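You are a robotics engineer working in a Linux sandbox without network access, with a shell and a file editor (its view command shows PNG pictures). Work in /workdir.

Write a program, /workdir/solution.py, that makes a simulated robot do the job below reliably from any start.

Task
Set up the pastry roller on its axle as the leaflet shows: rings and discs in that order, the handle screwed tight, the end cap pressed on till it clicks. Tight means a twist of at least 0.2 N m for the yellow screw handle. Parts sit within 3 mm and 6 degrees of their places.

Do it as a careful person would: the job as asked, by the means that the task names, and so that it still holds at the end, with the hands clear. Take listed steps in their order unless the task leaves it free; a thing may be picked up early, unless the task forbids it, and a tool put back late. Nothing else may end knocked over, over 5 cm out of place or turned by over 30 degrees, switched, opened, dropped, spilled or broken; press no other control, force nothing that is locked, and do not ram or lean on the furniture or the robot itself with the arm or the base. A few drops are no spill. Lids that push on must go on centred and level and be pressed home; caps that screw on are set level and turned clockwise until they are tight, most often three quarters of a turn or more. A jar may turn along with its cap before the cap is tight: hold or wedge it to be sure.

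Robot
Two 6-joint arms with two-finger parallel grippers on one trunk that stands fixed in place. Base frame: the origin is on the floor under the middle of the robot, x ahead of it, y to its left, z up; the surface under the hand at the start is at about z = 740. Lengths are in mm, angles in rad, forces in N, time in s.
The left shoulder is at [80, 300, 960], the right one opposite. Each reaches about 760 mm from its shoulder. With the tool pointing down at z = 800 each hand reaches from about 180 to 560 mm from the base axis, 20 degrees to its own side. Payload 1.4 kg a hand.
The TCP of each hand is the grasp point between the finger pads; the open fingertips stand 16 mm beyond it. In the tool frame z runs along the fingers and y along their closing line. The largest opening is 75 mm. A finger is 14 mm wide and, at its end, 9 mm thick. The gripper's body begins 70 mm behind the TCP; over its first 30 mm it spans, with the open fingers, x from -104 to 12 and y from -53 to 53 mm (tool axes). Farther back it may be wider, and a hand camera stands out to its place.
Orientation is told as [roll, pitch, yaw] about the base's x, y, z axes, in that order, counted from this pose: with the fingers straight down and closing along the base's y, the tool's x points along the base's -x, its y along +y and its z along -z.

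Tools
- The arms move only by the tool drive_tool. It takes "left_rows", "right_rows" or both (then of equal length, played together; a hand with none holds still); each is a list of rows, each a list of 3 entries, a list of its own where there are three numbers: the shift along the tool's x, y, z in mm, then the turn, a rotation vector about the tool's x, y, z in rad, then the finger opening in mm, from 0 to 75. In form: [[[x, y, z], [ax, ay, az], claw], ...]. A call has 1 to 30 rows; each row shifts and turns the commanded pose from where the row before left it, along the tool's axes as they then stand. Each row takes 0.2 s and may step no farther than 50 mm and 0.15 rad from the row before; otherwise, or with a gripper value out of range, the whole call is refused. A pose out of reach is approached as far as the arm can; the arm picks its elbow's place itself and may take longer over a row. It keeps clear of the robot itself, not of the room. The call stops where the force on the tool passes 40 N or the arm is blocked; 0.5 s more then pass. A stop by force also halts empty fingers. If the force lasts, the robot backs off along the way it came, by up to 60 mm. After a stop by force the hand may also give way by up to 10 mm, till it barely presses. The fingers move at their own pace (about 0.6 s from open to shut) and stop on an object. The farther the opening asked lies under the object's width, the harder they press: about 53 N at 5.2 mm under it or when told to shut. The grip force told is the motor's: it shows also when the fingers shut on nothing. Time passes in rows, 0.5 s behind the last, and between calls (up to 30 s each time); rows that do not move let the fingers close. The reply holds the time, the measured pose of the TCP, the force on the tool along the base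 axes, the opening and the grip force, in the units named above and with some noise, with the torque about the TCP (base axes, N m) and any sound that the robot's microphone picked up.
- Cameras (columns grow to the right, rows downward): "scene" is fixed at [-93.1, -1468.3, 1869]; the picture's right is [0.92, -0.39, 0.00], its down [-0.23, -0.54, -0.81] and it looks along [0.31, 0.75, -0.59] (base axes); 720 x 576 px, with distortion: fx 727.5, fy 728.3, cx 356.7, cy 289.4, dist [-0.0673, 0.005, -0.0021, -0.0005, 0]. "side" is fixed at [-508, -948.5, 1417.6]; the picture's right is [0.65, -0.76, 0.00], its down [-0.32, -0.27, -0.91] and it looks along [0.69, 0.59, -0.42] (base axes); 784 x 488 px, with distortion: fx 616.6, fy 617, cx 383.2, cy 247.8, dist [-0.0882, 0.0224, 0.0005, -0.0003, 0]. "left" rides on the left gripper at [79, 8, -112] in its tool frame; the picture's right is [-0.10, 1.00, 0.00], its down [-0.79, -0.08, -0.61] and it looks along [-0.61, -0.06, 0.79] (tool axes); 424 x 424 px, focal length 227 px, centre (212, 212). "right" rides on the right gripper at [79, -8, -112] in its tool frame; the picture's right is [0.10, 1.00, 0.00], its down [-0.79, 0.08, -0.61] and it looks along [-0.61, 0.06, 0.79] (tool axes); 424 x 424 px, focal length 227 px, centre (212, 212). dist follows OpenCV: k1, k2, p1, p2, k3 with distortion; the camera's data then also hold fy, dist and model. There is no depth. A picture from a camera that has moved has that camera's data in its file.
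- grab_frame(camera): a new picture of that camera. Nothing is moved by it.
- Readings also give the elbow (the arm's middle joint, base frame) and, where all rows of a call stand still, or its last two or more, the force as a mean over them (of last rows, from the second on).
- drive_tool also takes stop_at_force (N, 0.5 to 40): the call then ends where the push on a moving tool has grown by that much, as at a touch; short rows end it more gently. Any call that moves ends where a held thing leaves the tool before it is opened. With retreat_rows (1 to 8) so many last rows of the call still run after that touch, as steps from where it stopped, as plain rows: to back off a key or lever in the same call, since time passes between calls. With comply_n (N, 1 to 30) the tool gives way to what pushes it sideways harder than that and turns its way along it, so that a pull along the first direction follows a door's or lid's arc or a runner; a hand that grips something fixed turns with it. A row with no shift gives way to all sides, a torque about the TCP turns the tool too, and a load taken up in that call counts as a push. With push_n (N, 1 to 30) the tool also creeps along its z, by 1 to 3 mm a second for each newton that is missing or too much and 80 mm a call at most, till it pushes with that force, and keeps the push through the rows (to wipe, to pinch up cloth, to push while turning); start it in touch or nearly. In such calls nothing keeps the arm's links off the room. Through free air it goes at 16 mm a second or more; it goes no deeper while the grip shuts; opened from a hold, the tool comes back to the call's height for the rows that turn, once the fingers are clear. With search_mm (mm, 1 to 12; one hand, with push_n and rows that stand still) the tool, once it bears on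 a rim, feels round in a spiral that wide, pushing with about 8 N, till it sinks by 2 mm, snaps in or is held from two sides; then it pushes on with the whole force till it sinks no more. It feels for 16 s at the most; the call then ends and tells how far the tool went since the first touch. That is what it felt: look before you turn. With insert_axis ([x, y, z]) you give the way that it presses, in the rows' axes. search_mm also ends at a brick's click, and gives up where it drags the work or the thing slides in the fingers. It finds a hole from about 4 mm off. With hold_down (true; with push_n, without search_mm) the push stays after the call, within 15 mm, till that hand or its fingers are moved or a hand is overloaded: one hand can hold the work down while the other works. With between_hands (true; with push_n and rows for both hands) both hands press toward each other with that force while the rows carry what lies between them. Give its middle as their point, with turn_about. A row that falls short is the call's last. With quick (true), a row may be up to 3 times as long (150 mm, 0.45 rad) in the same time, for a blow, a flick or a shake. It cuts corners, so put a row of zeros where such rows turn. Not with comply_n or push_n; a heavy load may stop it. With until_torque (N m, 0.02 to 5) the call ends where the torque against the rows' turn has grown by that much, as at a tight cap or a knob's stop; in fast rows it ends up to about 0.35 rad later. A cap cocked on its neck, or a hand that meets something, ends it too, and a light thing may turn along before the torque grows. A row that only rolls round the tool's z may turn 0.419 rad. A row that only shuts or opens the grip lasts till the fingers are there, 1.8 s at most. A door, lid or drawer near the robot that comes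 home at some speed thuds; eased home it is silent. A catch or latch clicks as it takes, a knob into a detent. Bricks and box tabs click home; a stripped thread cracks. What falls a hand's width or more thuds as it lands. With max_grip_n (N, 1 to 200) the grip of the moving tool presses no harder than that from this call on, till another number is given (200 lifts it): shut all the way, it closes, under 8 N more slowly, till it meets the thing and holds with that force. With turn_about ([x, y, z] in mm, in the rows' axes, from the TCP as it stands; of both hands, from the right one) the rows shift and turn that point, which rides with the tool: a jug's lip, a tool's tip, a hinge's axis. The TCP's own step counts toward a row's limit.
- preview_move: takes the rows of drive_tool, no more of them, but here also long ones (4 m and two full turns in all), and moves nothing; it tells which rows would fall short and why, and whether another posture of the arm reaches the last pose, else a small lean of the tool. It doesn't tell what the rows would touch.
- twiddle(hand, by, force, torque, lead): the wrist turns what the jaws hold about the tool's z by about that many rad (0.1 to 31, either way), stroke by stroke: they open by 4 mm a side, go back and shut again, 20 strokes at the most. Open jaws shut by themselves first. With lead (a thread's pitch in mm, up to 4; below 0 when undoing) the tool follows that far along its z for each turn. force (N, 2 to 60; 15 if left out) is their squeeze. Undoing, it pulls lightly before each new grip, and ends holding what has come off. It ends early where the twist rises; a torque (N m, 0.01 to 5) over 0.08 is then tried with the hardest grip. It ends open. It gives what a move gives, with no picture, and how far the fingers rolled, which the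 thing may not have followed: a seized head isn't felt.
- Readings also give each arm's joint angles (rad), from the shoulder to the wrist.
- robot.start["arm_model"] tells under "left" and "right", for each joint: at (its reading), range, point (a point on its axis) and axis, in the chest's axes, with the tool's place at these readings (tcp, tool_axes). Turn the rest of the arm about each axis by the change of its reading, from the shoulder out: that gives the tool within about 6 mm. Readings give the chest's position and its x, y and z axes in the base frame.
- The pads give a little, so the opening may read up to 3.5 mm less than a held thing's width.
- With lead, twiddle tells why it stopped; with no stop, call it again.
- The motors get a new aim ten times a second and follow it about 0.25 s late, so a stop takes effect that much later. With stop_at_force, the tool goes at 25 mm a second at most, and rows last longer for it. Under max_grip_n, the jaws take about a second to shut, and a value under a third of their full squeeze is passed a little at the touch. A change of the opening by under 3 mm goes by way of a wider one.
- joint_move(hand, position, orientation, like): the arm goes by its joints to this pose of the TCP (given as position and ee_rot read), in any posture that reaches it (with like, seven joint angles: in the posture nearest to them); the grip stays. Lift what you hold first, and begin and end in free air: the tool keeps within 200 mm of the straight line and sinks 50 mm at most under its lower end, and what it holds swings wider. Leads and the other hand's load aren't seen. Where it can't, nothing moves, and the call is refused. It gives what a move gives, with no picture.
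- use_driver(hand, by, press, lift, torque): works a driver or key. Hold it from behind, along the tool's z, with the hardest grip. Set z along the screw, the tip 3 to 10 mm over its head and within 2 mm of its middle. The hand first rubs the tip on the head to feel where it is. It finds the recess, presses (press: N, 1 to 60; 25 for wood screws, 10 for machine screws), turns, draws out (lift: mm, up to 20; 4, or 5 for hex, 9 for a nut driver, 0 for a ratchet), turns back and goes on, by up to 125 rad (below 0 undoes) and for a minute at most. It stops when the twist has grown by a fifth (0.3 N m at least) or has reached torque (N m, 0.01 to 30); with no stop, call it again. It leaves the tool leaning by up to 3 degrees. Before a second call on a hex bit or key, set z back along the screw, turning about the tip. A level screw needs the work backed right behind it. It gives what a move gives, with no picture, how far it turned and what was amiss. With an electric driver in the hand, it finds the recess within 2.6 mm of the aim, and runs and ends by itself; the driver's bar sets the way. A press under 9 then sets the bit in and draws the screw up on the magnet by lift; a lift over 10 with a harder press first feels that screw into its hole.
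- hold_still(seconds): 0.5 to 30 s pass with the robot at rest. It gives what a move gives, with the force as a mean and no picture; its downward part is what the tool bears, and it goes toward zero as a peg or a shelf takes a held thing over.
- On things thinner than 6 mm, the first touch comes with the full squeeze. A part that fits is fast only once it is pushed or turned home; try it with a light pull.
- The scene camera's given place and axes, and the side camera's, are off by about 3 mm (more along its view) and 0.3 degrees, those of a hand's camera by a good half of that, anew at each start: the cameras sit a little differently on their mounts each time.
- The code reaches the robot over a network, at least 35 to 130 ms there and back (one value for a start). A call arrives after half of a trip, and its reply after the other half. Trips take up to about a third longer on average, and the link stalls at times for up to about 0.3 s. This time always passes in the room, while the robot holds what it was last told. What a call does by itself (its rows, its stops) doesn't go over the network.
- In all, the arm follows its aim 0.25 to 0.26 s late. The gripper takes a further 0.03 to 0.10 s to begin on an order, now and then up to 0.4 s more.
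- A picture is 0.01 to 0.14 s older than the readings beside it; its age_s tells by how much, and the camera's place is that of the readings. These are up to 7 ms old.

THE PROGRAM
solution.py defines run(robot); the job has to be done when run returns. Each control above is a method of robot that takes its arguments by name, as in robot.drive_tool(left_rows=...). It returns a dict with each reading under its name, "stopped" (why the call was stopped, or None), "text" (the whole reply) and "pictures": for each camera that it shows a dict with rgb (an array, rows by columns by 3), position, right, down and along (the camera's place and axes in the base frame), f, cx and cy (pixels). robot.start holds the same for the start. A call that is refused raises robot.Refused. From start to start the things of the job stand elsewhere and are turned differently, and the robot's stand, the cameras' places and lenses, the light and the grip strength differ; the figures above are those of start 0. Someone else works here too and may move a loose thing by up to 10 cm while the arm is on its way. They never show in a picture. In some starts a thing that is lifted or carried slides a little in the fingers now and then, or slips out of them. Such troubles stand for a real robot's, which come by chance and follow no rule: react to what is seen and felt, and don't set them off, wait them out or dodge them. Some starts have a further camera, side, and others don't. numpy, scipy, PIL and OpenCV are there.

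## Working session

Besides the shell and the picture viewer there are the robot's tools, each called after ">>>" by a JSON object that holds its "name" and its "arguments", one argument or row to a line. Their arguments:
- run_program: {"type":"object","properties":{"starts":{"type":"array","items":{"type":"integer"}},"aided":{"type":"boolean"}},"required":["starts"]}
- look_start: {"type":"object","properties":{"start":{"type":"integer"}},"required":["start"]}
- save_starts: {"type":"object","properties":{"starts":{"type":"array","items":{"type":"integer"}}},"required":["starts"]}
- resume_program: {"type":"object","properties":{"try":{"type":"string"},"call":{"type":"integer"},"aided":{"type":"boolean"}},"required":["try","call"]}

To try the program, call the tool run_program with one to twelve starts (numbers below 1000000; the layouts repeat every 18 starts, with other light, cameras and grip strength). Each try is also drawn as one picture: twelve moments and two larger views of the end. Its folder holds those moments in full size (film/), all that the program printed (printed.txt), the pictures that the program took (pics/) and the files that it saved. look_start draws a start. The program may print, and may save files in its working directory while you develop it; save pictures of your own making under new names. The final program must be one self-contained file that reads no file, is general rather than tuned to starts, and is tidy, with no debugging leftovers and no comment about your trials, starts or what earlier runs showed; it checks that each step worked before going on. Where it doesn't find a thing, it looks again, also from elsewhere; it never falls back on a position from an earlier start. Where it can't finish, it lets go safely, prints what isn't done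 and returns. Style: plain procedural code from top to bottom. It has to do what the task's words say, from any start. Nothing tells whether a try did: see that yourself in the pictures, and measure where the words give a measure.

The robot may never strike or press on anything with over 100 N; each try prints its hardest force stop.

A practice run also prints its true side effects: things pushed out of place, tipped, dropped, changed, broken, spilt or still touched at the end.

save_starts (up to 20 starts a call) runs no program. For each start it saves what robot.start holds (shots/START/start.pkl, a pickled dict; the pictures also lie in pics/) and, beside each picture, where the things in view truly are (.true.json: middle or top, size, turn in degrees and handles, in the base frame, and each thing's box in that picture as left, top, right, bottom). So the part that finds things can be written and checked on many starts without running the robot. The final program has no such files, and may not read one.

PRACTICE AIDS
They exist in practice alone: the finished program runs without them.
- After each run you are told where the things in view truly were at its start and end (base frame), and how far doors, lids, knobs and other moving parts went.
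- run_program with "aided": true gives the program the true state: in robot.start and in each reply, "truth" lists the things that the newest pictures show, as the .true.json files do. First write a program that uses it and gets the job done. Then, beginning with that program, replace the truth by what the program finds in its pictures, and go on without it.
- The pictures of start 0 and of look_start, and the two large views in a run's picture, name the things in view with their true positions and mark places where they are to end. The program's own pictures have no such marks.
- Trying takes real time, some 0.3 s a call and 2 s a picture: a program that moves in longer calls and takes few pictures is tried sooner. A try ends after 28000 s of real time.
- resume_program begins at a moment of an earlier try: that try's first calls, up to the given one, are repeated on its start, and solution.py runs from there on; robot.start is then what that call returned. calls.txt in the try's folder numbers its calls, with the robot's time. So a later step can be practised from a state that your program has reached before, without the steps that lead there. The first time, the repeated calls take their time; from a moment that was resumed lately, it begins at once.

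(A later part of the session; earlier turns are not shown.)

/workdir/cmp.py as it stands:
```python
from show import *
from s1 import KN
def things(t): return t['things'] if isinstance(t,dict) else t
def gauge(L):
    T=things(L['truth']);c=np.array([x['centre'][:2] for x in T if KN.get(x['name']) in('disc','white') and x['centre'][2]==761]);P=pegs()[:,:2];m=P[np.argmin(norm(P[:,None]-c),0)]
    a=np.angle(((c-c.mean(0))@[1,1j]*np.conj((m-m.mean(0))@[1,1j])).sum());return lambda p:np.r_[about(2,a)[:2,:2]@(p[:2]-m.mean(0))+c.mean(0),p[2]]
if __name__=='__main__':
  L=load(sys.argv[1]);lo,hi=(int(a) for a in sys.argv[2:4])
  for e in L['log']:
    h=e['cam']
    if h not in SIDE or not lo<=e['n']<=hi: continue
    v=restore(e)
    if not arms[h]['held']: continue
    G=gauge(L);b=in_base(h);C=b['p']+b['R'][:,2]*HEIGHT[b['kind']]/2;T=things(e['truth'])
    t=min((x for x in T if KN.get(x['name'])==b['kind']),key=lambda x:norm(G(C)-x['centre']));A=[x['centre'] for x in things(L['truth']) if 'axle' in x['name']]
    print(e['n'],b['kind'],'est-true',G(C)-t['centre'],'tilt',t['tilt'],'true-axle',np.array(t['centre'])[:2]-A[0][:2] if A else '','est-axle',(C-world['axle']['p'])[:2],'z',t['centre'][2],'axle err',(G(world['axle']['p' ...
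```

```bash
cd /workdir && cat src/e_looking.py src/f_handling.py
```

```text
# ---------------------------------------------------------------- looking with the hands

def place_camera(hand, view):
    """Put a hand's view where the arm model has it, with the hand and its load in the foreground."""
    arm = arms[hand]
    view["p"], view["R"] = camera_pose(hand, view["q"], view["play"], arm["errors"])
    p, R, _ = forward(hand, link_angles(view["q"], view["play"], arm["errors"]), arm["errors"])
    near = finger_pair(FINGER, arm["width"]) + [PALM]
    if arm["held"]:
        held = arm["held"]
        near.append(held["p"] + drum(RADIUS[held["kind"]] + 1, -1, HEIGHT[held["kind"]] + 1) @ held["R"].T)
    view["in_front"] = [p + points @ R.T for points in near]
    return view


def photograph(robot, hand):
    view = develop(robot.grab_frame(camera=hand)["pictures"][hand], hand)
    place, axes = arms[hand]["told"]
    R = view["R"] @ axes.T
    view.update(q=inverse(hand, view["p"] - R @ place, R, AS_READ), play=arms[hand]["play"])
    return place_camera(hand, view)


def from_the_tool(hand, view):
    """The same view in the tool's own frame."""
    return {**view, "p": arms[hand]["camera"][0], "R": arms[hand]["camera"][1], "in_front": []}


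def find_fingertips(hand, views):
    """Correct the camera's place on the hand by where it sees the open fingertips."""
    tips = [new_thing("fingertips", [0, 0, 0])]
    fits = [align(from_the_tool(hand, view), tips, [0.0], [2, 2, 2, 0, 0, 0], (), (8, 5, 3, 2)) for view in views]
    best = max(fits, key=lambda fit: fit[2][0])[0]
    arms[hand]["camera"] = best["p"], best["R"]


def turn_onto_board(view):
    """Turn a roughly placed camera until the board lies where the picture shows it."""
    board, steps = world["board"], np.linspace(-1, 1, 9)
    square = np.array([[x, y, 0] for x in steps for y in steps])
    rim = square[abs(square).max(1) == 1]
    inner, outer = 108 * square + BOARD_TOP * UP, np.vstack([140 * rim, 160 * rim])
    wood = cv2.blur(view["masks"]["wood"] + view["masks"]["yellow"] - view["masks"]["table"], (5, 5))
    nods, rolls = np.arange(-0.22, 0.23, 0.02), np.arange(-0.15, 0.16, 0.05)
    turns = np.array([rotation(view["R"] @ [a, b, c]) for a in nods for b in nods for c in rolls])
    inner, outer = (sample(wood, project(view, (board["p"] + points @ board["R"].T - view["p"]) @ turns + view["p"]))
                    for points in (inner, outer))
    return {**view, "R": turns[np.argmax(inner.mean(1) - 0.7 * outer.mean(1))] @ view["R"]}


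def refit_arm(hand):
    """Fit the arm's errors, and the axle's place, to all camera poses that its pictures have shown."""
    arm = arms[hand]
    q, play, p, R, axle, weights = map(np.array, zip(*arm["sightings"]))
    anchor = world["axle"]["p"][:2] if "axle" in world else np.zeros(2)

    def misfit(x):
        model_p, model_R = camera_pose(hand, q, play, x[2:] * ERROR_SPREAD)
        miss = np.c_[model_p - p, rotation_vector(model_R @ np.swapaxes(R, 1, 2)), anchor + 10 * x[:2] - axle]
        return np.r_[turned(weights, miss).ravel(), x]

    x = least_squares(misfit, np.r_[0, 0, arm["errors"] / ERROR_SPREAD], loss="soft_l1", f_scale=2, max_nfev=12).x
    say("  refit", len(q), misfit(x)[8 * len(q) - 8:8 * len(q)], "rms %.2f" % misfit(x)[:-26].std())  #D
    arm["errors"] = x[2:] * ERROR_SPREAD
    if "axle" in world:
        world["axle"] = {**world["axle"], "p": np.r_[anchor + 10 * x[:2], TABLE_Z]}


def landmarks():
    """The things on which a camera's pose is measured, how far each may be off, and what else may hide them."""
    things, others = [world["board"]] + fixtures(), []
    spreads = [0.0, [6, 6, 0, 0, 0, 0]][:len(things)]
    for part in world["parts"]:
        peg = pegs()[np.argmin(norm(pegs() - part["p"]))]
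        if part["level"] and norm(peg - part["p"]) < 4 and part["kind"] == "disc" and "disc" not in world["moved"]:
            things.append({**part, "p": peg})
            spreads.append([0.2, 0.2, 0, 0, 0, 0.03])
        else:
            others.append(part)
    return things, spreads, others


def measure(view, experience):
    """Where a view shows its camera and the axle to be, with the weights of these figures; None if it cannot tell.

    The fewer pictures the arm model rests on, the farther from its forecast the camera is sought.
    """
    things, spreads, others = landmarks()
    fits = [align(view, things, spreads, [5] * 3 + [0.02] * 3, others, (5, 3, 2, 2))]
    for rough in [view] + ([turn_onto_board(view)] if experience < 12 else []):
        rough = align(rough, things, [0.0] * len(things), [20] * 3 + [0.08] * 3, others, (16, 12, 8, 6, 4))[0]
        fit = align(rough, things, spreads, [15] * 3 + [0.05] * 3, others, (4, 3, 2, 2))
        if experience < 3 or (fit[0]["support"] > 1.15 * fits[0][0]["support"] + 20 and fit[2].max() > 0.55):
            fits.append(fit)
    seen, fitted, shares, covariance = max(fits[experience < 3:], key=lambda fit: fit[0]["support"])
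    say("  bearing", seen["p"] - view["p"], rotation_vector(seen["R"] @ view["R"].T) * 57.3, shares, [int(f[0]["support"]) for f in fits])  #D
    if shares[0] < 0.25 and (experience < 3 or shares.max() < 0.55):
        return None
    chosen = np.r_[0:6, 12, 13] if "axle" in world else np.r_[0:8]
    noise = covariance[np.ix_(chosen, chosen)] * 2 + np.diag([0.35] * 3 + [0.0015] * 3 + [0.2] * 2) ** 2
    weights = np.linalg.inv(np.linalg.cholesky(noise))
    weights[6:] *= "axle" in world and shares[1] > 0.45
    axle = fitted[1]["p"][:2] if "axle" in world else np.zeros(2)
    return view["q"], view["play"], seen["p"], seen["R"], axle, weights


def take_bearing(hand, view):
    """Learn more about the arm's errors from a view of the board or the axle, and place the view anew."""
    sighting = measure(view, len(arms[hand]["sightings"]))
    if sighting:
        arms[hand]["sightings"].append(sighting)
        refit_arm(hand)
        place_camera(hand, view)


def plate_axes(views, p):
    """How the plate at this place is turned: so that it matches the most edges in the views."""
    def support(yaw):
        plate, column = new_thing("plate", p, yaw), new_thing("column", p)
        return sum(align(view, [plate], [[1, 1, 0, 0, 0, 0]], 0.0, [column], (2,))[0]["support"] for view in views)

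    return about(2, max(np.arange(0, np.pi, 0.06), key=support))


def find_axle(views):
    """The axle as the yellow collar and rod that fit best in several views at once."""
    best = (0.3, None)
    for view in views:
        for _, p in spot(view, "axle", TABLE_Z)[:3]:
            axle, shares = new_thing("axle", p), []
            for other, spread in zip([view] + views, [8] + [2] * len(views)):
                _, (axle,), (share,), _ = align(other, [axle], [[spread, spread, 0, 0, 0, 0]])
                shares.append(share)
            score = np.mean(sorted(shares[1:])[-3:])
            say("  axle?", axle["p"], np.array(shares))  #D
            if score > best[0]:
                best = (score, axle)
    return best[1] and {**best[1], "plate": plate_axes(views, best[1]["p"])}


def outward(hand, p):
    """The heading from an arm's shoulder to a place."""
    return np.arctan2(p[1] - 300 * SIDE[hand], p[0] - 60)


def viewpoints(hand, target, near, far, count=900):
    """Free postures from which the hand's camera has the target in the upper half of its picture."""
    arm, draw = arms[hand], np.random.default_rng(len(arms[hand]["sightings"])).uniform
    R = attitude(outward(hand, target) + draw(-1, 1, count), draw(-0.15, 0.75, count))
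    rays = np.c_[draw(-0.3, 0.3, count), draw(-0.5, -0.15, count), np.ones(count)]
    rays *= (draw(near, far, count) / norm(rays))[:, None]
    rays = turned(R, rays @ arm["camera"][1].T)
    q = inverse(hand, target - rays - R @ arm["camera"][0], R, arm["errors"])
    usable = clearance(hand, q, 75, floor=TABLE_Z + 40) > usual_margin(hand) + 4
    if world["stack"] and norm((target - world["axle"]["p"])[:2]) > 45:
        sight = target - np.linspace(0, 1, 20)[:, None, None] * rays - world["axle"]["p"]
        usable &= ((norm(sight[..., :2]) > 45) | (sight[..., 2] > AXLE_TIP + 50)).all(0)
    return q[usable]


def look_at(robot, hand, target, near, far, unlike=()):
    """Take a picture of a place from a posture that is near at hand, or else unlike the given ones."""
    options = viewpoints(hand, target, near, far)
    merit = -norm(options - arms[hand]["q"])
    if len(unlike):
        merit = 0.2 * merit + norm((options[:, None] - np.array(unlike)) * [2, 1.5, 1.5, 1, 1, 0.7]).min(1)
    for goal in options[np.argsort(-merit)[:4]]:
        if travel(robot, hand, goal):
            view = photograph(robot, hand)
            if len(arms[hand]["sightings"]) == 0:
                find_fingertips(hand, [view])
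            take_bearing(hand, view)
            return view
    return None


def calibrate(robot, hand):
    """Learn where the hand truly is from pictures of the board and the axle, and find the parts on the way."""
    arm, views, known = arms[hand], [], world["parts"]

    def look(target, near, far):
        view = look_at(robot, hand, target, near, far, [view["q"] for view in views])
        views.extend([view] if view else [])

    def review():
        """Go through all pictures again with what is known by now. True once the axle is found."""
        find_fingertips(hand, views)
        for _ in range(2):
            sightings = [measure(place_camera(hand, view), len(arm["sightings"])) for view in views]
            arm["sightings"] = list(filter(None, sightings)) or arm["sightings"]
            refit_arm(hand)
            if not world["stack"] and (axle := find_axle([place_camera(hand, view) for view in views])):
                world["axle"] = axle
        world["parts"] = [dict(part) for part in known]
        for view in views:
            update_parts(place_camera(hand, view))
        return "axle" in world

    for attempt in range(24):
        if len(arm["sightings"]) >= 4 and review():
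            break
        aside = 170 * heading(np.float64(2.4 * attempt)) * (len(arm["sightings"]) >= 4)
        look(world["board"]["p"] + aside, 330, 560)
    else:
        raise Unfinished(f"the {hand} hand's camera does not find the board and the axle")
    for _ in range(4):
        look(world["board"]["p"], 190, 300)
        look((world["axle"]["p"] + 0.4 * world["board"]["p"]) / 1.4 + 30 * UP, 240, 380)
    review()
    return views


# ---------------------------------------------------------------- picking up

PAD = np.array([0.0, 0.0, 5.0])
GRIP_HEIGHT = {"white": 5, "disc": 5, "orange": 9, "green": 9, "blue": 9, "handle": 36, "cap": 8}
GRIP_WIDTH = {"white": 56, "disc": 52, "orange": 48, "green": 48, "blue": 48, "handle": 24, "cap": 28}
TILTS = np.radians([-20, -10, 0, 10, 20, 25, 30, 35, 40, 45, 50, 55, 60])


def swing_to(axis, start=UP):
    """The least rotation that takes the start direction to this axis."""
    cross = np.cross(start, axis)
    return rotation(cross / np.sinc(np.arctan2(norm(cross), start @ axis) / np.pi))


def open_for(kind):
    return min(75, GRIP_WIDTH[kind] + 20)


def grasp_pose(part, yaw, tilt):
    """The tool pose that takes a part across its axis, with the fingertips just clear of the ground."""
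    axis = part["R"][:, 2]
    R = swing_to(axis) @ attitude(yaw, tilt)
    tips = (np.array([[x, y, 16] for x in (-6, 7) for y in (-0.5, 0.5)]) * [1, GRIP_WIDTH[part["kind"]] + 6, 1] - PAD)
    tips = part["p"] + tips @ np.swapaxes(R, -1, -2)
    lowest = part["p"][2] - RADIUS[part["kind"]] * norm(axis[:2])
    # Fingertips that reach under a white ring would pinch the disc that it is put on.
    ground = np.maximum(ground_at(tips), lowest - (3 if part["kind"] == "white" else 8 if part.get("level", True) else 1))
    height = np.maximum(GRIP_HEIGHT[part["kind"]], (ground + 1.5 - tips[..., 2]).max(-1) / axis[2])
    return part["p"] + height[..., None] * axis - R @ PAD, R


def in_tool(part, p, R):
    return {"kind": part["kind"], "p": (part["p"] - p) @ R, "R": R.T @ part["R"]}


def in_base(hand):
    (p, R), held = tool_pose(hand), arms[hand]["held"]
    return {"kind": held["kind"], "p": p + R @ held["p"], "R": R @ held["R"]}


def carry_pose(held, place, yaw):
    """The tool pose, heading along yaw, that has the held part upright at this place."""
    level = attitude(0.0, np.arctan2(-held["R"][0, 2], -held["R"][2, 2]))
    R = about(2, yaw) @ swing_to(UP, level @ held["R"][:, 2]) @ level
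    return place - R @ held["p"], R


def next_seat():
    """Where the next part of the roller belongs."""
    return world["axle"]["p"] + (AXLE_SEAT + sum(HEIGHT[part["kind"]] for part in world["stack"])) * UP


def entry_of(kind):
    """Where a part's underside first meets what it goes onto."""
    return next_seat() if kind == "cap" else world["axle"]["p"] + AXLE_TIP * UP


def best_carry(hand, held, places, skip=None):
    """The heading from which the held part is best brought to all these places: (merit, yaw)."""
    turns = np.radians(np.arange(-80, 81, 10))
    yaws, room = outward(hand, places[0]) + turns, 15
    for place in places:
        q = inverse(hand, *carry_pose(held, place, yaws), arms[hand]["errors"])
        room = np.minimum(room, clearance(hand, q, GRIP_WIDTH[held["kind"]] + 8, None, skip))
    merit = np.where(room > 0, 0.5 * room - 4 * turns ** 2, -99)
    return merit.max(), yaws[np.argmax(merit)]


def widest_stroke(hand, held):
    """The widest clockwise stroke of the handle, in whole sixths of a turn: (merit, first heading, last heading)."""
    yaws, room = outward(hand, next_seat()) + np.radians(np.arange(-100, 101, 5)), 99
    for place in (entry_of("handle") + 22 * UP, entry_of("handle") - 13 * UP):
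        q = inverse(hand, *carry_pose(held, place, yaws), arms[hand]["errors"])
        room = np.minimum(room, clearance(hand, q, open_for("handle"), slack=0.1))
    for steps in (24, 12):
        starts = [k for k in range(steps, len(yaws)) if room[k - steps:k + 1].min() > 4]
        if starts:
            first = starts[len(starts) // 2]
            return steps - 20 + min(len(starts), 3), yaws[first], yaws[first - steps]
    return -99, None, None


def onto_axle(hand, held):
    """How well, and from which heading, the held part can be put on the axle; the merit is -99 if not at all."""
    kind = held["kind"]
    if kind == "handle":
        return widest_stroke(hand, held)[:2]
    return best_carry(hand, held, [entry_of(kind) + 22 * UP, entry_of(kind) - (7 if kind == "cap" else 14) * UP])


def grasp_options(hand, part, skip=None):
    """Ways for a hand to take a part, best first: (merit, yaw, tilt).

    A disc is taken between two lobes. The handle is best taken on its flats, but the fingers can turn it there.
    """
    kind, ahead = part["kind"], outward(hand, part["p"])
    own = swing_to(part["R"][:, 2]).T @ part["R"]
    square = np.arctan2(own[1, 0], own[0, 0]) + (kind == "disc") * np.pi / 12 - ahead
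    step = np.pi / 6 if kind == "disc" else np.pi / 18
    turns = wrap(square, step) * (kind in SYMMETRY) + step * np.arange(-10, 11)
< truncated lines 314-420 >
...rt):
    world["parts"] = [other for other in world["parts"] if other is not part]


def draw_back(robot, hand):
    """Take the empty hand up or back, whichever has more room."""
    arm, (p, R) = arms[hand], tool_pose(hand)
    ways = np.array([45 * UP, 30 * UP - 30 * R[:, 2], -55 * R[:, 2]])
    room = clearance(hand, inverse(hand, p + ways, np.array([R] * 3), arm["errors"]), arm["claw"], slack=0.0)
    if room.max() > -99:
        glide(robot, hand, p + ways[np.argmax(room)], R)


def let_go(robot, hand):
    arm = arms[hand]
    relax(robot, hand)
    set_claw(robot, hand, open_for(arm["held"]["kind"]) if arm["held"] else 75)
    arm["held"] = None
    draw_back(robot, hand)


def gripping(hand):
    """Whether the fingers stand as wide as the part that they should hold."""
    arm = arms[hand]
    return bool(arm["held"]) and abs(arm["width"] - GRIP_WIDTH[arm["held"]["kind"]] + 3) < 9


def check_hold(hand, view):
    """Whether the part is still in the fingers; notes how it now sits there.

    The farther a fit has the part slide or tip, the better it must match the picture to be believed.
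    """
    if not gripping(hand):
        return False
    held, view = arms[hand]["held"], from_the_tool(hand, view)
    best = fit_closely(view, held, [0.7, 0.5, 0.7, 0.01, 0.01, 0.05], (), (2, 2))
    merit = best["score"]
    kept = merit  #D
    shifts = [(0, 0, 0), (-4, 2, 0), (4, -2, 0), (3, 5, 0), (-3, -5, 0), (0, 0, 0.25), (0, 0, -0.25)]
    for enough, shifts in ((0.9, shifts), (0.75, 2 * np.array(shifts[1:] + [(4, 2, 0), (-4, -2, 0)]))):
        for x, z, lean in shifts if best["score"] < enough else []:
            for turn in (0, SYMMETRY[held["kind"]] / 2) if held["kind"] in SYMMETRY else (0,):
                guess = nudged({**held, "R": held["R"] @ about(2, turn)}, np.array([x, 0, z, 0, lean, 0]))
                slid = fit_closely(view, guess, [3, 0.7, 3, 0.02, 0.06, 0.1], (), (5, 3, 2, 2))
                doubt = 0.05 + 0.008 * norm(slid["p"] - held["p"]) + 0.5 * norm((slid["R"] - held["R"])[:, 2])
                if slid["score"] - doubt > merit:
                    best, merit = slid, slid["score"] - doubt
    say("  hold", held["p"], best["p"] - held["p"], best["R"][:, 2] - held["R"][:, 2], "%.2f %.2f" % (kept, best["score"]), arms[hand]["width"])  #D
    arms[hand]["held"] = best
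    return True


def confirm(robot, hand, part):
    """Look at a part from close by and bring the list of parts up to date. True if it lies as it was seen."""
    view = photograph(robot, hand)
    take_bearing(hand, view)
    seen = examine(view, part, fixtures() + [other for other in world["parts"] if other is not part])
    say("  seen", part["kind"], seen["p"], seen["p"] - part["p"], seen["R"][:, 2], "%.2f" % seen["score"], seen["level"], seen["dbg"])  #D
    same = norm(seen["p"] - part["p"]) < 10 and norm(seen["R"][:, 2] - part["R"][:, 2]) < 0.15
    forget(part)
    if seen["score"] > 0.55:
        part.update(seen, score=1.2)
        world["parts"].append(part)
    update_parts(view)
    return same and seen["score"] > 0.55


def pick(robot, hand, part, yaw, tilt):
    """Take a part. False if it is no longer as it was seen, or the fingers did not get it."""
    arm, kind, before = arms[hand], part["kind"], part["R"]
    p, R = grasp_pose(part, yaw, tilt)
    arm["claw"] = open_for(kind)
    if not (go_to(robot, hand, p + 45 * UP, R) and confirm(robot, hand, part)):
        return False
    if kind in SYMMETRY:
        yaw += wrap(rotation_vector(part["R"] @ before.T)[2], SYMMETRY[kind])
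    p, R = grasp_pose(part, yaw, tilt)
    if clearance(hand, inverse(hand, p, R, arm["errors"])[None], arm["claw"], None, part, slack=0.02) < -2:
        say("  no room")  #D
        return False
    glide(robot, hand, p + (HEIGHT[kind] / 4 + 14) * UP, R)
    glide(robot, hand, p + 2 * UP, R, step=6)
    if not settle(robot, hand, p, R, across=1.5):
        glide(robot, hand, p + 45 * UP, R)
        return False
    set_claw(robot, hand, 0)
    held = arm["held"] = in_tool(part, *tool_pose(hand))
    held["p"][1] = -HEIGHT[kind] / 2 * held["R"][1, 2]
    if kind == "handle":
        held["R"] = held["R"] @ about(2, -wrap(np.arctan2(held["R"][1, 0], held["R"][1, 1]), np.pi / 3))
    forget(part)
    say("  grip", arm["width"], tool_pose(hand)[0] - p)  #D
    if gripping(hand):
        glide(robot, hand, p + 14 * UP, R, step=5, push=0)
        glide(robot, hand, p + 40 * UP, R)
    return check_hold(hand, photograph(robot, hand))


def line_up(robot, hand, place, yaw):
    """Bring the held part to just over a place. Gives the tool pose that has it at that place, or None."""
    arm = arms[hand]
    if not go_to(robot, hand, *carry_pose(arm["held"], place + 22 * UP, yaw)):
        return None
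    for gap in (10, 4):
        view = photograph(robot, hand)
        if not check_hold(hand, view):
            return None
        if gap == 10:
            take_bearing(hand, view)
        p, R = carry_pose(arm["held"], place, yaw)
        glide(robot, hand, p + gap * UP, R, step=6)
    settle(robot, hand, p + 4 * UP, R)
    return (p, R) if gripping(hand) else None


def stir(robot, hand, p, R, radii, push):
    """Feel round in widening circles, bearing down lightly, until the held part sinks in."""
    rest = tool_pose(hand)[0][2]
    for radius in radii:
        places = np.r_[p[:2], rest] + np.vstack([circle(radius, 0, 12), np.zeros((1, 3))])
        trace(robot, hand, places, np.array([R] * len(places)), push=push)
        say("  stir", radius, tool_pose(hand)[0] - p, arms[hand]["force"])  #D
        if tool_pose(hand)[0][2] < rest - 3:
            return True
    return False


def sink(robot, hand, p, R, radii):
    """Lower the held part to this pose over a rim that it may catch on."""
    glide(robot, hand, p, R, step=3, push=0)
    say("  sink", tool_pose(hand)[0] - p, arms[hand]["force"])  #D
    return tool_pose(hand)[0][2] < p[2] + 4 or stir(robot, hand, p, R, radii, 4)


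def set_down(robot, hand, place):
    """Put the held part on a peg or on the board. False if it cannot be brought there."""
    arm = arms[hand]
    kind = arm["held"]["kind"]
    merit, yaw = best_carry(hand, arm["held"], [place, place + 30 * UP])
    pose = line_up(robot, hand, place + 8 * UP, yaw) if merit > -50 else None
    if pose is None:
        return False
    p, R = pose
    fingertips = p[2] + 16 * R[2, 2] - 7 * abs(R[2, 0])
    sink(robot, hand, p - min(7.5, fingertips - TABLE_Z - BOARD_TOP - 1) * UP, R, (2, 4))
    world["parts"].append({**new_thing(kind, place), "score": 0.6, "level": True})
    world["moved"].add(kind)
    let_go(robot, hand)
    return True


def put_aside(robot, hand):
    """Free the hand: set what it holds down on the board, or just open it if the part is gone."""
    arm = arms[hand]
    if gripping(hand):
        for place in sorted(free_places(arm["held"]["kind"]), key=lambda place: norm(place - tool_pose(hand)[0])):
            if not gripping(hand) or set_down(robot, hand, place):
                break
    if arm["held"] and not gripping(hand):
        world["last seen"][arm["held"]["kind"]] = np.r_[tool_pose(hand)[0][:2], TABLE_Z]
        let_go(robot, hand)


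# ---------------------------------------------------------------- parts that are missing or out of reach

def is_missing(kind):
    return sum(part["kind"] == kind for part in world["parts"]) < world["wanted"].count(kind)


def look_over(robot, place):
    """Look at a place on the table with whichever hand can, and list the parts there."""
    for hand in sorted(SIDE, key=lambda hand: hand != world["at work"]):
        if len(viewpoints(hand, place, 240, 430)):
            ready(robot, hand)
            arms[hand]["claw"] = 75
            view = look_at(robot, hand, place, 240, 430)
            if view:
                return update_parts(view)


def hints(robot, kind):
    """Places where the fixed cameras show something like this part that is not yet accounted for."""
    park(robot, world["at work"])
    found = []
    for camera in world["fixed cameras"]:
        view = develop(robot.grab_frame(camera=camera)["pictures"][camera], camera)
        found += spot(view, kind, TABLE_Z + BOARD_TOP, fixtures())[:4]
    return [p for _, p in sorted(found, key=lambda hint: -hint[0])
            if all(norm((part["p"] - p)[:2]) > 30 for part in world["parts"])]


def search(robot, kind):
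    """Look for a part: where it was last, where the fixed cameras suggest, then all round the board."""
    def visit(places):
        for place in places:
            if is_missing(kind):
                say(" SEARCH", kind, place)  #D
                look_over(robot, place)

    visit([world["last seen"].pop(kind)] if kind in world["last seen"] else [])
    visit(hints(robot, kind) if is_missing(kind) else [])
    around = np.vstack([np.zeros(3), circle(200, 0, 6), circle(340, 0, 8)]) + world["board"]["p"]
    visit(around[in_workspace(around)])
    if not any(part["kind"] == kind for part in world["parts"]):
        raise Unfinished(f"the {NAMES[kind]} is not to be found")


def slides_freely(part, pull):
    """Whether a part can slide this far over the table without meeting anything."""
    way = part["p"] + np.linspace(0.2, 1, 9)[:, None] * pull
    room = [beyond_board(way), outside(abs(from_stand(way)[:, :2]) - PLATE[:2]), before_leaflet(way),
            on_map(world["from clutter"], way) * on_map(world["bare"], way)]
    room += [norm((way - other["p"])[:, :2]) - RADIUS[other["kind"]] for other in world["parts"] if other is not part]
    return np.min(room) > RADIUS[part["kind"]] + 3


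def hooked(part, R):
    """The TCP's place when a corner of the shut fingertips rests in a ring's hole."""
    return part["p"] + max(HEIGHT[part["kind"]] - 6, 4) * UP - R @ FINGERTIP[0]


def plan_drag(part):
    """How a fingertip can draw a ring to where it can be gripped: (hand, tool axes, pull) or None."""
    pulls = [pull for length in (30, 50, 75, 100) for pull in circle(length, 0, 20) if slides_freely(part, pull)]
    gains = [max([-99] + [option[0] for hand in SIDE for option in grasp_options(hand, moved, part)[:1]])
             for moved in (new_thing(part["kind"], part["p"] + pull) for pull in pulls)]
    turn, tilt, roll = (grid.ravel() for grid in np.meshgrid(np.arange(-1.2, 1.3, 0.15), np.arange(0.3, 1.1, 0.08),
                                                             np.arange(-0.6, 0.7, 0.15)))
    best = (-30, None)
    for hand in SIDE:
        R = attitude(outward(hand, part["p"]) + turn, tilt) @ about(2, roll)

        def room(shift, axes):
            q = inverse(hand, hooked(part, axes) + shift, axes, arms[hand]["errors"])
            return clearance(hand, q, 0, None, part, slack=0.03)

        R = R[np.minimum(room(0 * UP, R), room(45 * UP, R)) > 1]
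        for gain, pull in zip(gains, pulls) if len(R) else []:
            least = np.min([room(shift, R) for shift in (0 * UP, pull / 2, pull, pull + 30 * UP)], 0)
            merit = np.where(least > 1, gain + np.minimum(least, 12) - 10 * abs(R[:, 2, 1]) - norm(pull) / 25, -99)
            if merit.max() > best[0]:
                best = (merit.max(), (hand, R[np.argmax(merit)], pull))
                world['dbg'] = (gain, least[np.argmax(merit)])  #D
    return best[1]


def drag(robot, part):
    """Draw a ring that no hand can grip to a better place, with a fingertip in its hole."""
    way = plan_drag(part) if part["kind"] != "handle" else None
    if way is None:
        raise Unfinished(f"the {NAMES[part['kind']]} lies out of reach")
    hand, R, pull = way
    world["last seen"][part["kind"]] = part["p"]
    say("DRAG", hand, part["p"], pull, R[:, 2], R[2, 1])  #D
    if hand != world["at work"]:
        return ready(robot, hand)
    arms[hand]["claw"] = 60
    if not (go_to(robot, hand, hooked(part, R) + 45 * UP, R) and confirm(robot, hand, part)):
        return
    set_claw(robot, hand, 0, force=10)
    p = hooked(part, R)
    glide(robot, hand, p + 12 * UP, R)
    settle(robot, hand, p + 12 * UP, R, across=1.5, upright=3)
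    glide(robot, hand, p, R, step=4, push=3)
    say("  hooked", tool_pose(hand)[0] - p, arms[hand]["force"])  #D
    glide(robot, hand, p + pull, R, step=4, push=3)
    say("  drawn", tool_pose(hand)[0] - p - pull, arms[hand]["force"])  #D
    glide(robot, hand, p + pull + 40 * UP, R, step=8)
    part["p"] = world["last seen"][part["kind"]] = part["p"] + pull
    set_claw(robot, hand, 60)
    confirm(robot, hand, part)


def take(robot, part, way):
    """Take the next step of a plan for a part. True if the hand then holds it, ready for the axle."""
    hand, yaw, tilt, place = way
    origin = world["last seen"][part["kind"]] = part["p"]
    say("PLAN", part["kind"], part["p"], way)  #D
    if hand != world["at work"]:
        ready(robot, hand)
        return False
    if not pick(robot, hand, part, yaw, tilt):
        arms[hand]["failed grasps"].append((origin, yaw, tilt))
    elif place is None:
        return True
    else:
        set_down(robot, hand, place)
    put_aside(robot, hand)
    return False


def fetch(robot, kind):
    """Get a part of this kind into a hand that can put it on the axle; gives that hand."""
    for _ in range(12):
        if is_missing(kind):
            search(robot, kind)
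        options = [(plan(part), part) for part in world["parts"] if part["kind"] == kind]
        way, part = min(options, key=lambda option: 2 if option[0] is None else option[0][3] is not None)
        if way is None:
            drag(robot, part)
        elif take(robot, part, way):
            return way[0]
    raise Unfinished(f"the {NAMES[kind]} cannot be picked up")


def rescue_parts(robot):
    """Move to the board any part that the growing roller would put out of reach."""
    for _ in range(4):
        options = [(way, part) for part in world["parts"] if will_be_shut_in(part) and (way := plan_relay(part))]
        if not options:
            return
        take(robot, options[0][1], options[0][0])


# ---------------------------------------------------------------- putting parts on

def slide_on(robot, hand, p, R):
    """Thread the held ring or disc on the axle and take it down as far as the hand has room. True once it is on."""
    tip, seat = entry_of(arms[hand]["held"]["kind"]), next_seat()
    if not sink(robot, hand, p - 8 * UP, R, (2, 4, 6)):
        return False
    if not sink(robot, hand, p - min(24, tip[2] - seat[2] - 1) * UP, R, (1.5, 2.5, 3.5)):
        return check_hold(hand, photograph(robot, hand)) and in_base(hand)["p"][2] < tip[2] - 11
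    fingertips = p[2] + 16 * R[2, 2] - 7 * abs(R[2, 0])
    deepest = min(min(fingertips, tip[2]) - seat[2] - 2, ((tip - p) @ R[:, 2] + 58) / -R[2, 2])
    if deepest > 26:
        glide(robot, hand, p - deepest * UP, R, step=8, push=0, stop_at_force=20)
    say("  down", deepest, tool_pose(hand)[0] - p, arms[hand]["force"])  #D
    return True
```

```bash
cd /workdir && cat src/g_screwing.py src/h_job.py; cat build.py devtail.py ed.py
```

```text
def swing(robot, hand, place, R, step=0.11, **options):
    """Turn the hand about the upright axis through a place, until it has these tool axes."""
    turn = rotation_vector(R @ tool_pose(hand)[1].T)[2]
    axes = about(2, np.linspace(-turn, 0, int(abs(turn) / step) + 2)[1:]) @ R
    return trace(robot, hand, place - axes @ arms[hand]["held"]["p"], axes, **options)


def twist_borne(robot, hand, place):
    """The torque that the gripped handle sets against a small, steady clockwise turn of the hand's aim."""
    axes = about(2, -np.minimum(0.025 * np.arange(1, 8), 0.1)) @ tool_pose(hand)[1]
    trace(robot, hand, place - axes @ arms[hand]["held"]["p"], axes, push=0)
    torque = arms[hand]["torque"][2]
    relax(robot, hand)
    return torque


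def regrip(robot, hand, place, R):
    """Let go of the handle on the thread, turn back to these tool axes and take hold again. True if it is held."""
    for attempt in range(3):
        relax(robot, hand)
        set_claw(robot, hand, open_for("handle"))
        swing(robot, hand, place, R)
        if attempt:
            take_bearing(hand, photograph(robot, hand))
        settle(robot, hand, place - R @ arms[hand]["held"]["p"], R, across=1.2, upright=2.5)
        set_claw(robot, hand, 0)
        if gripping(hand):
            return True
    return False


def screw_on(robot, hand, p, R):
    """Start the held handle on the thread, then turn it stroke by stroke until it is tight."""
    arm, tip = arms[hand], entry_of("handle")
    _, first, last = widest_stroke(hand, arm["held"])
    stroke = np.pi / 3 if first is None else first - last
    ahead = about(2, -stroke) @ R
    sink(robot, hand, p - 8 * UP, R, (2, 4))
    place = np.r_[tip[:2], in_base(hand)["p"][2]]
    cocked = not swing(robot, hand, place, ahead, push=4, until_torque=0.4)
    friction = [arm["torque"][2]]
    say("  thread", cocked, in_base(hand)["p"] - tip, arm["force"], arm["torque"])  #D
    if cocked or not check_hold(hand, photograph(robot, hand)) or in_base(hand)["p"][2] > tip[2] - 3.5:
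        swing(robot, hand, place, about(2, 0.1) @ R, push=0)
        return False
    place = next_seat() + 4 * UP
    arm["held"]["p"] = PAD - GRIP_HEIGHT["handle"] * arm["held"]["R"][:, 2]
    for _ in range(int(10 * 2 * np.pi / stroke)):
        if not regrip(robot, hand, place, R):
            break
        for _ in range(4):
            if swing(robot, hand, place, ahead, push=4, until_torque=0.3):
                friction.append(arm["torque"][2])
                say("  stroke", len(friction), in_base(hand)["p"] - place, arm["force"], arm["torque"], arm["width"])  #D
                break
            twist = twist_borne(robot, hand, place) - np.median(friction)
            say("  twist", twist, np.median(friction))  #D
            if twist > TIGHT:
                return True
    let_go(robot, hand)
    raise Unfinished("the screw handle does not get tight")


def press_on(robot, hand, p, R):
    """Set the held cap on the handle's spigot and press harder and harder until it clicks."""
    world["heard"] = ""
    if not sink(robot, hand, p - 7 * UP, R, (2, 4)):
        return False
    seat = np.r_[p[:2], tool_pose(hand)[0][2]]
    for force in (10, 15, 20, 25, 30):
        trace(robot, hand, np.array([seat] * 5), np.array([R] * 5), push=force)
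        say("  press", force, tool_pose(hand)[0] - p, arms[hand]["force"], world["heard"])  #D
        clicked = "snap" in world["heard"] or "click" in world["heard"]
        if clicked:
            break
    trace(robot, hand, np.array([seat] * 3), np.array([R] * 3), push=0)
    return clicked


def put_on(robot, hand):
    """Take the held part to the axle and fit it. Where that fails the hand backs off, still holding what it has."""
    kind = arms[hand]["held"]["kind"]
    merit, yaw = onto_axle(hand, arms[hand]["held"])
    pose = line_up(robot, hand, entry_of(kind), yaw) if merit > -50 else None
    if pose is None:
        return False
    if {"handle": screw_on, "cap": press_on}.get(kind, slide_on)(robot, hand, *pose):
        return True
    glide(robot, hand, pose[0] + 22 * UP, pose[1], step=6, push=0)
    return False


def seat_of(kind):
    return next_seat() - SPIGOT * UP * (kind == "cap")


def on_the_axle(view, kind):
    """The best fit of a part of this kind on the axle, anywhere from its seat up to where it enters."""
    seat, fits = seat_of(kind), []
    for rise in np.arange(0, entry_of(kind)[2] - seat[2] + 3, 4):
        part, share = fit_thing(view, new_thing(kind, seat + rise * UP), [1, 1, 2, 0.02, 0.02, 0.1], fixtures(), (3, 2))
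        part = fit_closely(view, part, [1, 1, 1, 0.02, 0.02, 0.1], fixtures())
        fits.append({**part, "score": min(part["score"], share + 0.3), "level": False})
        if fits[0]["score"] > 0.75:
            break
    best = max(fits, key=lambda fit: fit["score"])
    say("  on axle", kind, best["p"] - seat, best["R"][:, 2], "%.2f" % best["score"], len(fits))  #D
    return best


def check_seat(robot, hand, kind, view):
    """Whether a part has reached its seat, by up to three views. One that hangs at the tip counts as loose again."""
    fits, views = [], [view] if view else []
    for attempt in range(3):
        if len(views) <= len(fits):
            view = look_at(robot, hand, seat_of(kind), 190, 300, [view["q"] for view in views])
            views += [view] if view else []
        fits += [on_the_axle(view, kind) for view in views[len(fits):]]
        if fits and fits[-1]["score"] > 0.55 and fits[-1]["p"][2] < seat_of(kind)[2] + 3:
            world["stack"].append({**fits[-1], "p": seat_of(kind), "R": swing_to(UP, fits[-1]["R"][:, 2]) @ fits[-1]["R"]})
            world["wanted"].remove(kind)
            return True
    best = max(fits, key=lambda fit: fit["score"], default={"score": 0})
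    if best["score"] > 0.7:
        if kind == "handle" or best["p"][2] < entry_of(kind)[2] - 25:
            raise Unfinished(f"the {NAMES[kind]} is stuck short of its seat")
        world["parts"].append(best)
    return False


def mount(robot, kind):
    """Put the next part on the roller and see that it sits in its place."""
    for _ in range(6):
        hand = fetch(robot, kind)
        if put_on(robot, hand):
            let_go(robot, hand)
            if check_seat(robot, hand, kind, photograph(robot, hand)):
                return
        else:
            put_aside(robot, hand)
            if kind in ORDER and is_missing(kind) and check_seat(robot, hand, kind, None):
                return
    raise Unfinished(f"the {NAMES[kind]} does not go on")



# ---------------------------------------------------------------- the job

def survey(robot):
    """Find the board and the leaflet in the fixed cameras, then the axle and all parts with a hand's camera."""
    world.clear()
    world.update({"parts": [], "stack": [], "wanted": ORDER + ["handle", "cap"], "moved": set(), "last seen": {},
                  "at work": None, "heard": "", "bare": np.zeros(TABLE_GRID.shape[:2], bool),
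                  "fixed cameras": [name for name in robot.start["pictures"] if name not in SIDE]})
    for hand in SIDE:
        meet_arm(robot.start, hand)
    view = develop(robot.start["pictures"]["scene"], "scene")
    world["board"] = find_board(view)[1]
    world["leaflet"] = find_leaflet(view)
    mark_bare(view)
    make_room(robot, "right")
    refine_leaflet([view] + calibrate(robot, "right"))
    for kind in HEIGHT:
        if is_missing(kind):
            search(robot, kind)
    for p in world["parts"]: say(p["kind"], p["p"], "%.2f" % p["score"], p["level"])  #D


def stand_back(robot):
    """Set down what a hand still holds and take both arms clear of the work."""
    for hand in SIDE:
        try:
            if arms[hand]["held"]:
                put_aside(robot, hand)
            if "from clutter" in world and not arms[hand]["held"]:
                park(robot, hand)
        except (Unfinished, robot.Refused) as trouble:
            print(f"The {hand} arm stays where it is: {trouble}.")


def run(robot):
    try:
        survey(robot)
        for kind in ORDER + ["handle", "cap"]:
            _save("a_%d" % len(world["stack"]), robot)  #D
            rescue_parts(robot)
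            mount(robot, kind)
        print("The roller is set up.")
    except (Unfinished, robot.Refused) as trouble:
        say(_tb.format_exc())  #D
        print(f"Not finished: {trouble}. Still to go on: {', '.join(NAMES[kind] for kind in world['wanted'])}.")
    stand_back(robot)
import glob,sys,re
src=''.join(open(f).read() for f in sorted(glob.glob('/workdir/src/*.py')))
final='final' in sys.argv
if final: src=''.join(l for l in src.splitlines(True) if not l.rstrip().endswith('#D'))
open('/workdir/core.py','w').write(src)
if final: open('/workdir/solution.py','w').write(src.rstrip()+'\n')
else:
    tail=open('/workdir/devtail.py').read()
    if len(sys.argv)>1: tail+=open(sys.argv[1]).read()
    open('/workdir/solution.py','w').write(src+tail)


import pickle as _pk, time as _time, traceback as _tb
_LOG=[];_CALLS=[];_STD=['clock','chest position','chest axes','truth']+[h+'_'+k for h in SIDE for k in ('position','ee_rot','wrist_force','ft_torque','width','gripper_force','joint angles','elbow')]
class _Logged:
    def __init__(s,r): s.r=r;s.Refused=r.Refused;s.start=r.start;s.n=0
    def __getattr__(s,name):
        def call(**kw):
            r=getattr(s.r,name)(**kw);s.n+=1
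            if name=='grab_frame':
                c=kw['camera'];say(' [%d] picture'%s.n,c)
                _LOG.append(dict(n=s.n,cam=c,picture=dict(r['pictures'][c]),truth=r.get('truth'),state=_pk.dumps((arms,world))))
            else:
                x=[l for l in r['text'].split('\n') if l and l.split(':')[0] not in _STD and 'joints allow' not in l and 'mean force' not in l]
                if x or r['stopped']: say(' [%d] NOTE'%s.n,x or r['stopped'])
            s.last=r;_CALLS.append((s.n,name,kw,r['text']))
            return r
        return call
def _wrap(body):
    def run(robot):
        SAY[0]=open('say.txt','w');t=_time.time();r=_Logged(robot)
        try: body(r)
        except Exception: say(_tb.format_exc());print(_tb.format_exc()[-400:])
        finally:
            _pk.dump(dict(log=_LOG,calls=_CALLS,truth=robot.start.get('truth'),state=(arms,world)),open('log.pkl','wb'));say('calls',r.n,'real',_time.time()-t,'cpu',_time.process_time())
    return run
def _save(name,robot): _pk.dump((arms,world),open('%s.pkl'%name,'wb'));say('SAVED',name,'at call',robot.n)
def _load(name):
    a,w=_pk.load(open('/workdir/runs/%s.pkl'%name,'rb'));arms.clear();arms.update(a);world.clear();world.update({'heard':'',**w})
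def _load_at(run,n):
    e=[e for e in _pk.load(open('/workdir/runs/%s/log.pkl'%run,'rb'))['log'] if e['n']==n][0]
    a,w=_pk.loads(e['state']);arms.clear();arms.update(a);world.clear();world.update(w)
if 'run' in globals(): run=_wrap(run)
def sub(f,a,b,n=1):
    f='/workdir/src/'+f;s=open(f).read();assert s.count(a)>=1,(f,a);open(f,'w').write(s.replace(a,b) if n==0 else s.replace(a,b,n))
def block(f,start,end,new):
    f='/workdir/src/'+f;s=open(f).read();i=s.index(start);j=s.index(end,i+1) if end else len(s);open(f,'w').write(s[:i]+new+s[j:])
```

```bash
cd /workdir && sed -n 88,215p src/f_handling.py
```

```text
        return widest_stroke(hand, held)[:2]
    return best_carry(hand, held, [entry_of(kind) + 22 * UP, entry_of(kind) - (7 if kind == "cap" else 14) * UP])


def grasp_options(hand, part, skip=None):
    """Ways for a hand to take a part, best first: (merit, yaw, tilt).

    A disc is taken between two lobes. The handle is best taken on its flats, but the fingers can turn it there.
    """
    kind, ahead = part["kind"], outward(hand, part["p"])
    own = swing_to(part["R"][:, 2]).T @ part["R"]
    square = np.arctan2(own[1, 0], own[0, 0]) + (kind == "disc") * np.pi / 12 - ahead
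    step = np.pi / 6 if kind == "disc" else np.pi / 18
    turns = wrap(square, step) * (kind in SYMMETRY) + step * np.arange(-10, 11)
    askew = abs(wrap(turns - square, np.pi / 3)) * (kind == "handle")
    usable = (abs(turns) < 1.8) & (askew < 0.4)
    turn, askew, tilt = np.array([[*pair, tilt] for pair in zip(turns[usable], askew[usable]) for tilt in TILTS]).T
    p, R = grasp_pose(part, ahead + turn, tilt)
    postures = inverse(hand, p + np.multiply.outer([0, 20, 45], UP)[:, None], np.array([R] * 3), arms[hand]["errors"])
    room = clearance(hand, postures, open_for(kind), None, skip or part).min(0)
    bite = (HEIGHT[kind] - 3.5 * (kind == "disc") - (p + R @ PAD - part["p"]) @ part["R"][:, 2]
            + 11 * np.cos(tilt) + 7 * np.sin(tilt))
    merit = np.minimum(room, 10) - 3 * turn ** 2 + np.minimum(bite, 9) - 12 * abs(tilt - 0.55) - 25 * askew
    for place, failed_yaw, failed_tilt in arms[hand]["failed grasps"]:
        merit -= 15 * (norm(place - part["p"]) < 10) * (np.hypot(ahead + turn - failed_yaw, tilt - failed_tilt) < 0.3)
    return sorted(zip(merit[room > 1], (ahead + turn)[room > 1], tilt[room > 1]), reverse=True)


def plan_direct(hand, part, skip=None):
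    """The best grasp with which this hand can also put the part on the axle: (merit, yaw, tilt) or None."""
    kind, plans = part["kind"], {}
    for merit, yaw, tilt in grasp_options(hand, part, skip):
        if tilt not in plans:
            held = in_tool(part, *grasp_pose(part, yaw, tilt))
            plans[tilt] = (merit + onto_axle(hand, held)[0], yaw, tilt)
    return max((plan for plan in plans.values() if plan[0] > -50), default=None)


def free_places(kind, skip=None):
    """Empty pegs, or for the handle and the cap empty cells between them."""
    board = world["board"]
    cells = np.array([[x, y, 0] for x in (-1, 1) for y in (-1, 1)]) * PEG_PITCH / 2 + BOARD_TOP * UP
    return [place for place in (pegs() if kind in ORDER else board["p"] + cells @ board["R"].T)
            if all(norm((other["p"] - place)[:2]) > RADIUS[kind] + RADIUS[other["kind"]] + 8
                   for other in world["parts"] if other is not skip)]


def at_its_turn(kind, judge):
    """What judge gives once the roller has grown up to the turn of this kind of part."""
    stack = world["stack"]
    for earlier in world["wanted"][:world["wanted"].index(kind)]:
        world["stack"] = world["stack"] + [new_thing(earlier, next_seat())]
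    verdict = judge()
    world["stack"] = stack
    return verdict


def ease_from(part, place):
    """How well a part could be taken from this place straight to the axle; -99 if not at all."""
    moved = new_thing(part["kind"], place)
    plans = at_its_turn(part["kind"], lambda: [plan_direct(hand, moved, part) for hand in SIDE])
    return max((plan[0] for plan in plans if plan), default=-99)


def will_be_shut_in(part):
    """Whether the growing roller is going to leave hardly any way to grasp a part."""
    def ways():
        return sum(len(grasp_options(hand, part)) for hand in SIDE)

    return at_its_turn(part["kind"], ways) < min(4, ways())


def readiness(hand):
    """The merit of using a hand that is calibrated, or already at work."""
    return 8 * bool(arms[hand]["sightings"]) + 2 * (hand == world["at work"])


def plan_relay(part):
    """How to bring a part to a place on the board from where it can go on the axle: (hand, yaw, tilt, place)."""
    onward = [(ease_from(part, place), place) for place in free_places(part["kind"], part)]
    best = (-50, None)
    for hand in SIDE:
        tried = set()
        for merit, yaw, tilt in grasp_options(hand, part):
            if tilt not in tried:
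                tried.add(tilt)
                held = in_tool(part, *grasp_pose(part, yaw, tilt))
                for further, place in onward:
                    total = merit + further + best_carry(hand, held, [place, place + 30 * UP], part)[0]
                    total += readiness(hand)
                    if total > best[0]:
                        best = (total, (hand, yaw, tilt, place))
    return best[1]


def plan(part):
    """The hand and grasp for a part and, where it cannot go straight on the axle, a place to set it down first."""
    direct = [(found[0] + readiness(hand), hand, *found[1:]) for hand in SIDE if (found := plan_direct(hand, part))]
    return (*max(direct)[1:], None) if direct else plan_relay(part)


def make_room(robot, hand):
    """Get the other arm out of this one's way."""
    other = "left" if hand == "right" else "right"
    if world["at work"] != hand and not park(robot, other):
        raise Unfinished(f"the {other} arm cannot be moved out of the way")
    world["at work"] = hand


def ready(robot, hand):
    """Make an arm fit for work."""
    make_room(robot, hand)
    if not arms[hand]["sightings"]:
        calibrate(robot, hand)


def go_to(robot, hand, p, R):
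    return travel(robot, hand, inverse(hand, p, R, arms[hand]["errors"]))


def forget(part):
    world["parts"] = [other for other in world["parts"] if other is not part]


def draw_back(robot, hand):
    """Take the empty hand up or back, whichever has more room."""
    arm, (p, R) = arms[hand], tool_pose(hand)
    ways = np.array([45 * UP, 30 * UP - 30 * R[:, 2], -55 * R[:, 2]])
```

```bash
cd /workdir && cat ev.py t49.py t50.py t51.py lg.sh; ls runs | tail -15; df -h . | tail -1; nproc
```

```text
# notable events in the logs of a run
import re,sys,glob,numpy as np
def vecs(l): return [np.array(x.split(),float) for x in re.findall(r'\[([-\d\.e\+ ]+)\]',l)]
for f in sorted(glob.glob('/workdir/runs/%s*/say.txt'%sys.argv[1])):
    out=[];kind='';n=0;stir=0;fresh=False
    for l in open(f):
        m=re.match(r' \[(\d+)\]',l)
        if m: n=int(m.group(1))
        if l.startswith('PLAN'): kind=l.split()[1];out.append(kind[0]+('L' if 'left' in l else 'R' if 'right' in l else '-')+('*' if 'array' in l else ''))
        elif l.startswith('  grip'): fresh=True
        elif l.startswith('  hold'):
            v=vecs(l);sc=float(l.split(']')[-1].split()[1])
            if np.linalg.norm(v[1])>3 or np.linalg.norm(v[2])>.09 or sc<.6: out.append('<%d %s %.0fmm %.2frad %.2f>'%(n,'gripoff' if fresh else 'slid',np.linalg.norm(v[1]),np.linalg.norm(v[2]),sc))
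            fresh=False
        elif l.startswith('  seen'):
            v=vecs(l);sc=float(l.split(']')[3].split()[0])
            if np.linalg.norm(v[1])>6 or sc<.7: out.append('<%d seen %.0fmm %.2f>'%(n,np.linalg.norm(v[1]),sc))
        elif l.startswith('  on axle'):
            v=vecs(l);sc=float(l.split(']')[2].split()[0])
            if np.linalg.norm(v[0])>2.6 or sc<.65: out.append('<%d axle %s %.2f>'%(n,v[0].round(0),sc))
        elif l.startswith('  stir'): out.append('s')
        elif l.startswith('  thread'): out.append('thr%.0f'%vecs(l)[0][2])
        elif l.startswith('  twist'): out.append('T%.2f'%float(l.split()[1]))
        elif l.startswith('  press') and 'snap' in l: out.append('snap'+l.split()[1])
        elif 'SEARCH' in l: out.append('SEARCH-'+l.split()[1])
        elif l.startswith('DRAG'): out.append('DRAG')
        elif 'NO WAY' in l or 'no room' in l: out.append('<%d %s>'%(n,l.strip()[:7]))
        elif 'NOTE' in l and 'snap' not in l and 'torque grew' not in l: (out.append('<%s>'%l.strip()[:130]) if sum('NOTE' in o for o in out)<3 else out.append('!'))
        elif l.startswith('calls'): out.append('| '+' '.join(x[:4] for x in l.split()))
    print(f.split('/')[-2],*out)
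# on-axle fits: t49.py kind run:n ...
from cmp import *
T=[];kind=sys.argv[1]
for a in sys.argv[2:]:
    run,n=a.split(':');L=load(run);e=[e for e in L['log'] if e['n']==int(n)][0];v=restore(e);h=e['cam']
    if kind in('white','handle','cap') or 1:
        f=on_the_axle(v,kind);u=np.int32(project(v,seat_of(kind)[None])[0]);x,y=np.clip(u,70,424-70)
        T.append(tile(e,v,[],[x-70,y-70,x+70,y+70],2.2))
        T.append(tile(e,v,[{**f,'kind':'close '+kind}],[x-70,y-70,x+70,y+70],2.2,' %.2f'%f['score']))
        print(a,f['p']-seat_of(kind),f['score'],fit_thing(v,new_thing(kind,seat_of(kind)),[1,1,2,.02,.02,.1],fixtures(),(3,2))[1],fit_closely(v,new_thing(kind,seat_of(kind)),[1,1,2,.02,.02,.1],fixtures())['score'])
sheet(T,4)
from cmp import *
T=[]
for a in sys.argv[1:]:
    run,n=a.split(':');L=load(run);e=[e for e in L['log'] if e['n']==int(n)][0];v=restore(e);h=e['cam']
    th=[world['board']]+fixtures()+world['parts']
    if h in SIDE and arms[h]['held']: th.append(in_base(h))
    T.append(tile(e,v,th,[62,0,362,260],1.6,' '+run))
sheet(T,3)
# things that truly moved while not being handled
from cmp import *
for run in sys.argv[1:]:
  L=load(run);last={}
  for e in L['log']:
    if not e['truth']: continue
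    a,w=pickle.loads(e['state']);T=things(e['truth']);held=[a[h]['held']['kind'] for h in a if a[h]['held']]
    for x in T:
        k=KN.get(x['name'],x['name']);c=np.array(x['centre'])
        if k in held or c[2]>800: continue
        prev=last.setdefault(k,[]);d=[norm(c-p[0]) for p in prev]
        if d and min(d)<(30 if k in('disc','white') or 'cookie' in k or 'strip' in k or 'leaf' in k else 999):
            i=int(np.argmin(d))
            if d[i]>2.5 or abs(x.get('tilt',0)-prev[i][1])>4: print(run,prev[i][2],'->',e['n'],k,prev[i][0],'->',c,'tilt',prev[i][1],x.get('tilt'))
            prev[i]=(c,x.get('tilt',0),e['n'])
        else: prev.append((c,x.get('tilt',0),e['n']))
#!/bin/bash
# lg.sh run [from-pattern]
grep -v "NOTE \[.left_mean force[^']*., .right_mean force[^']*.\]$\|bearing\|refit\|travel\|\] picture\|axle?\|SAVED" runs/$1/say.txt | cut -c1-${2:-150} | sed 's/  */ /g' | awk '/settle/{n++;l=$0;next}{if(n)print " settle x" n substr(l,8);n=0;print}'
021_start68
021_start69
021_start70
022_start73
022_start74
022_start75
022_start76
022_start77
022_start78
022_start79
022_start80
022_start81
022_start84
022_start87
022_start89
/dev/vda        252G  5.1G   77G   7% /
2
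```

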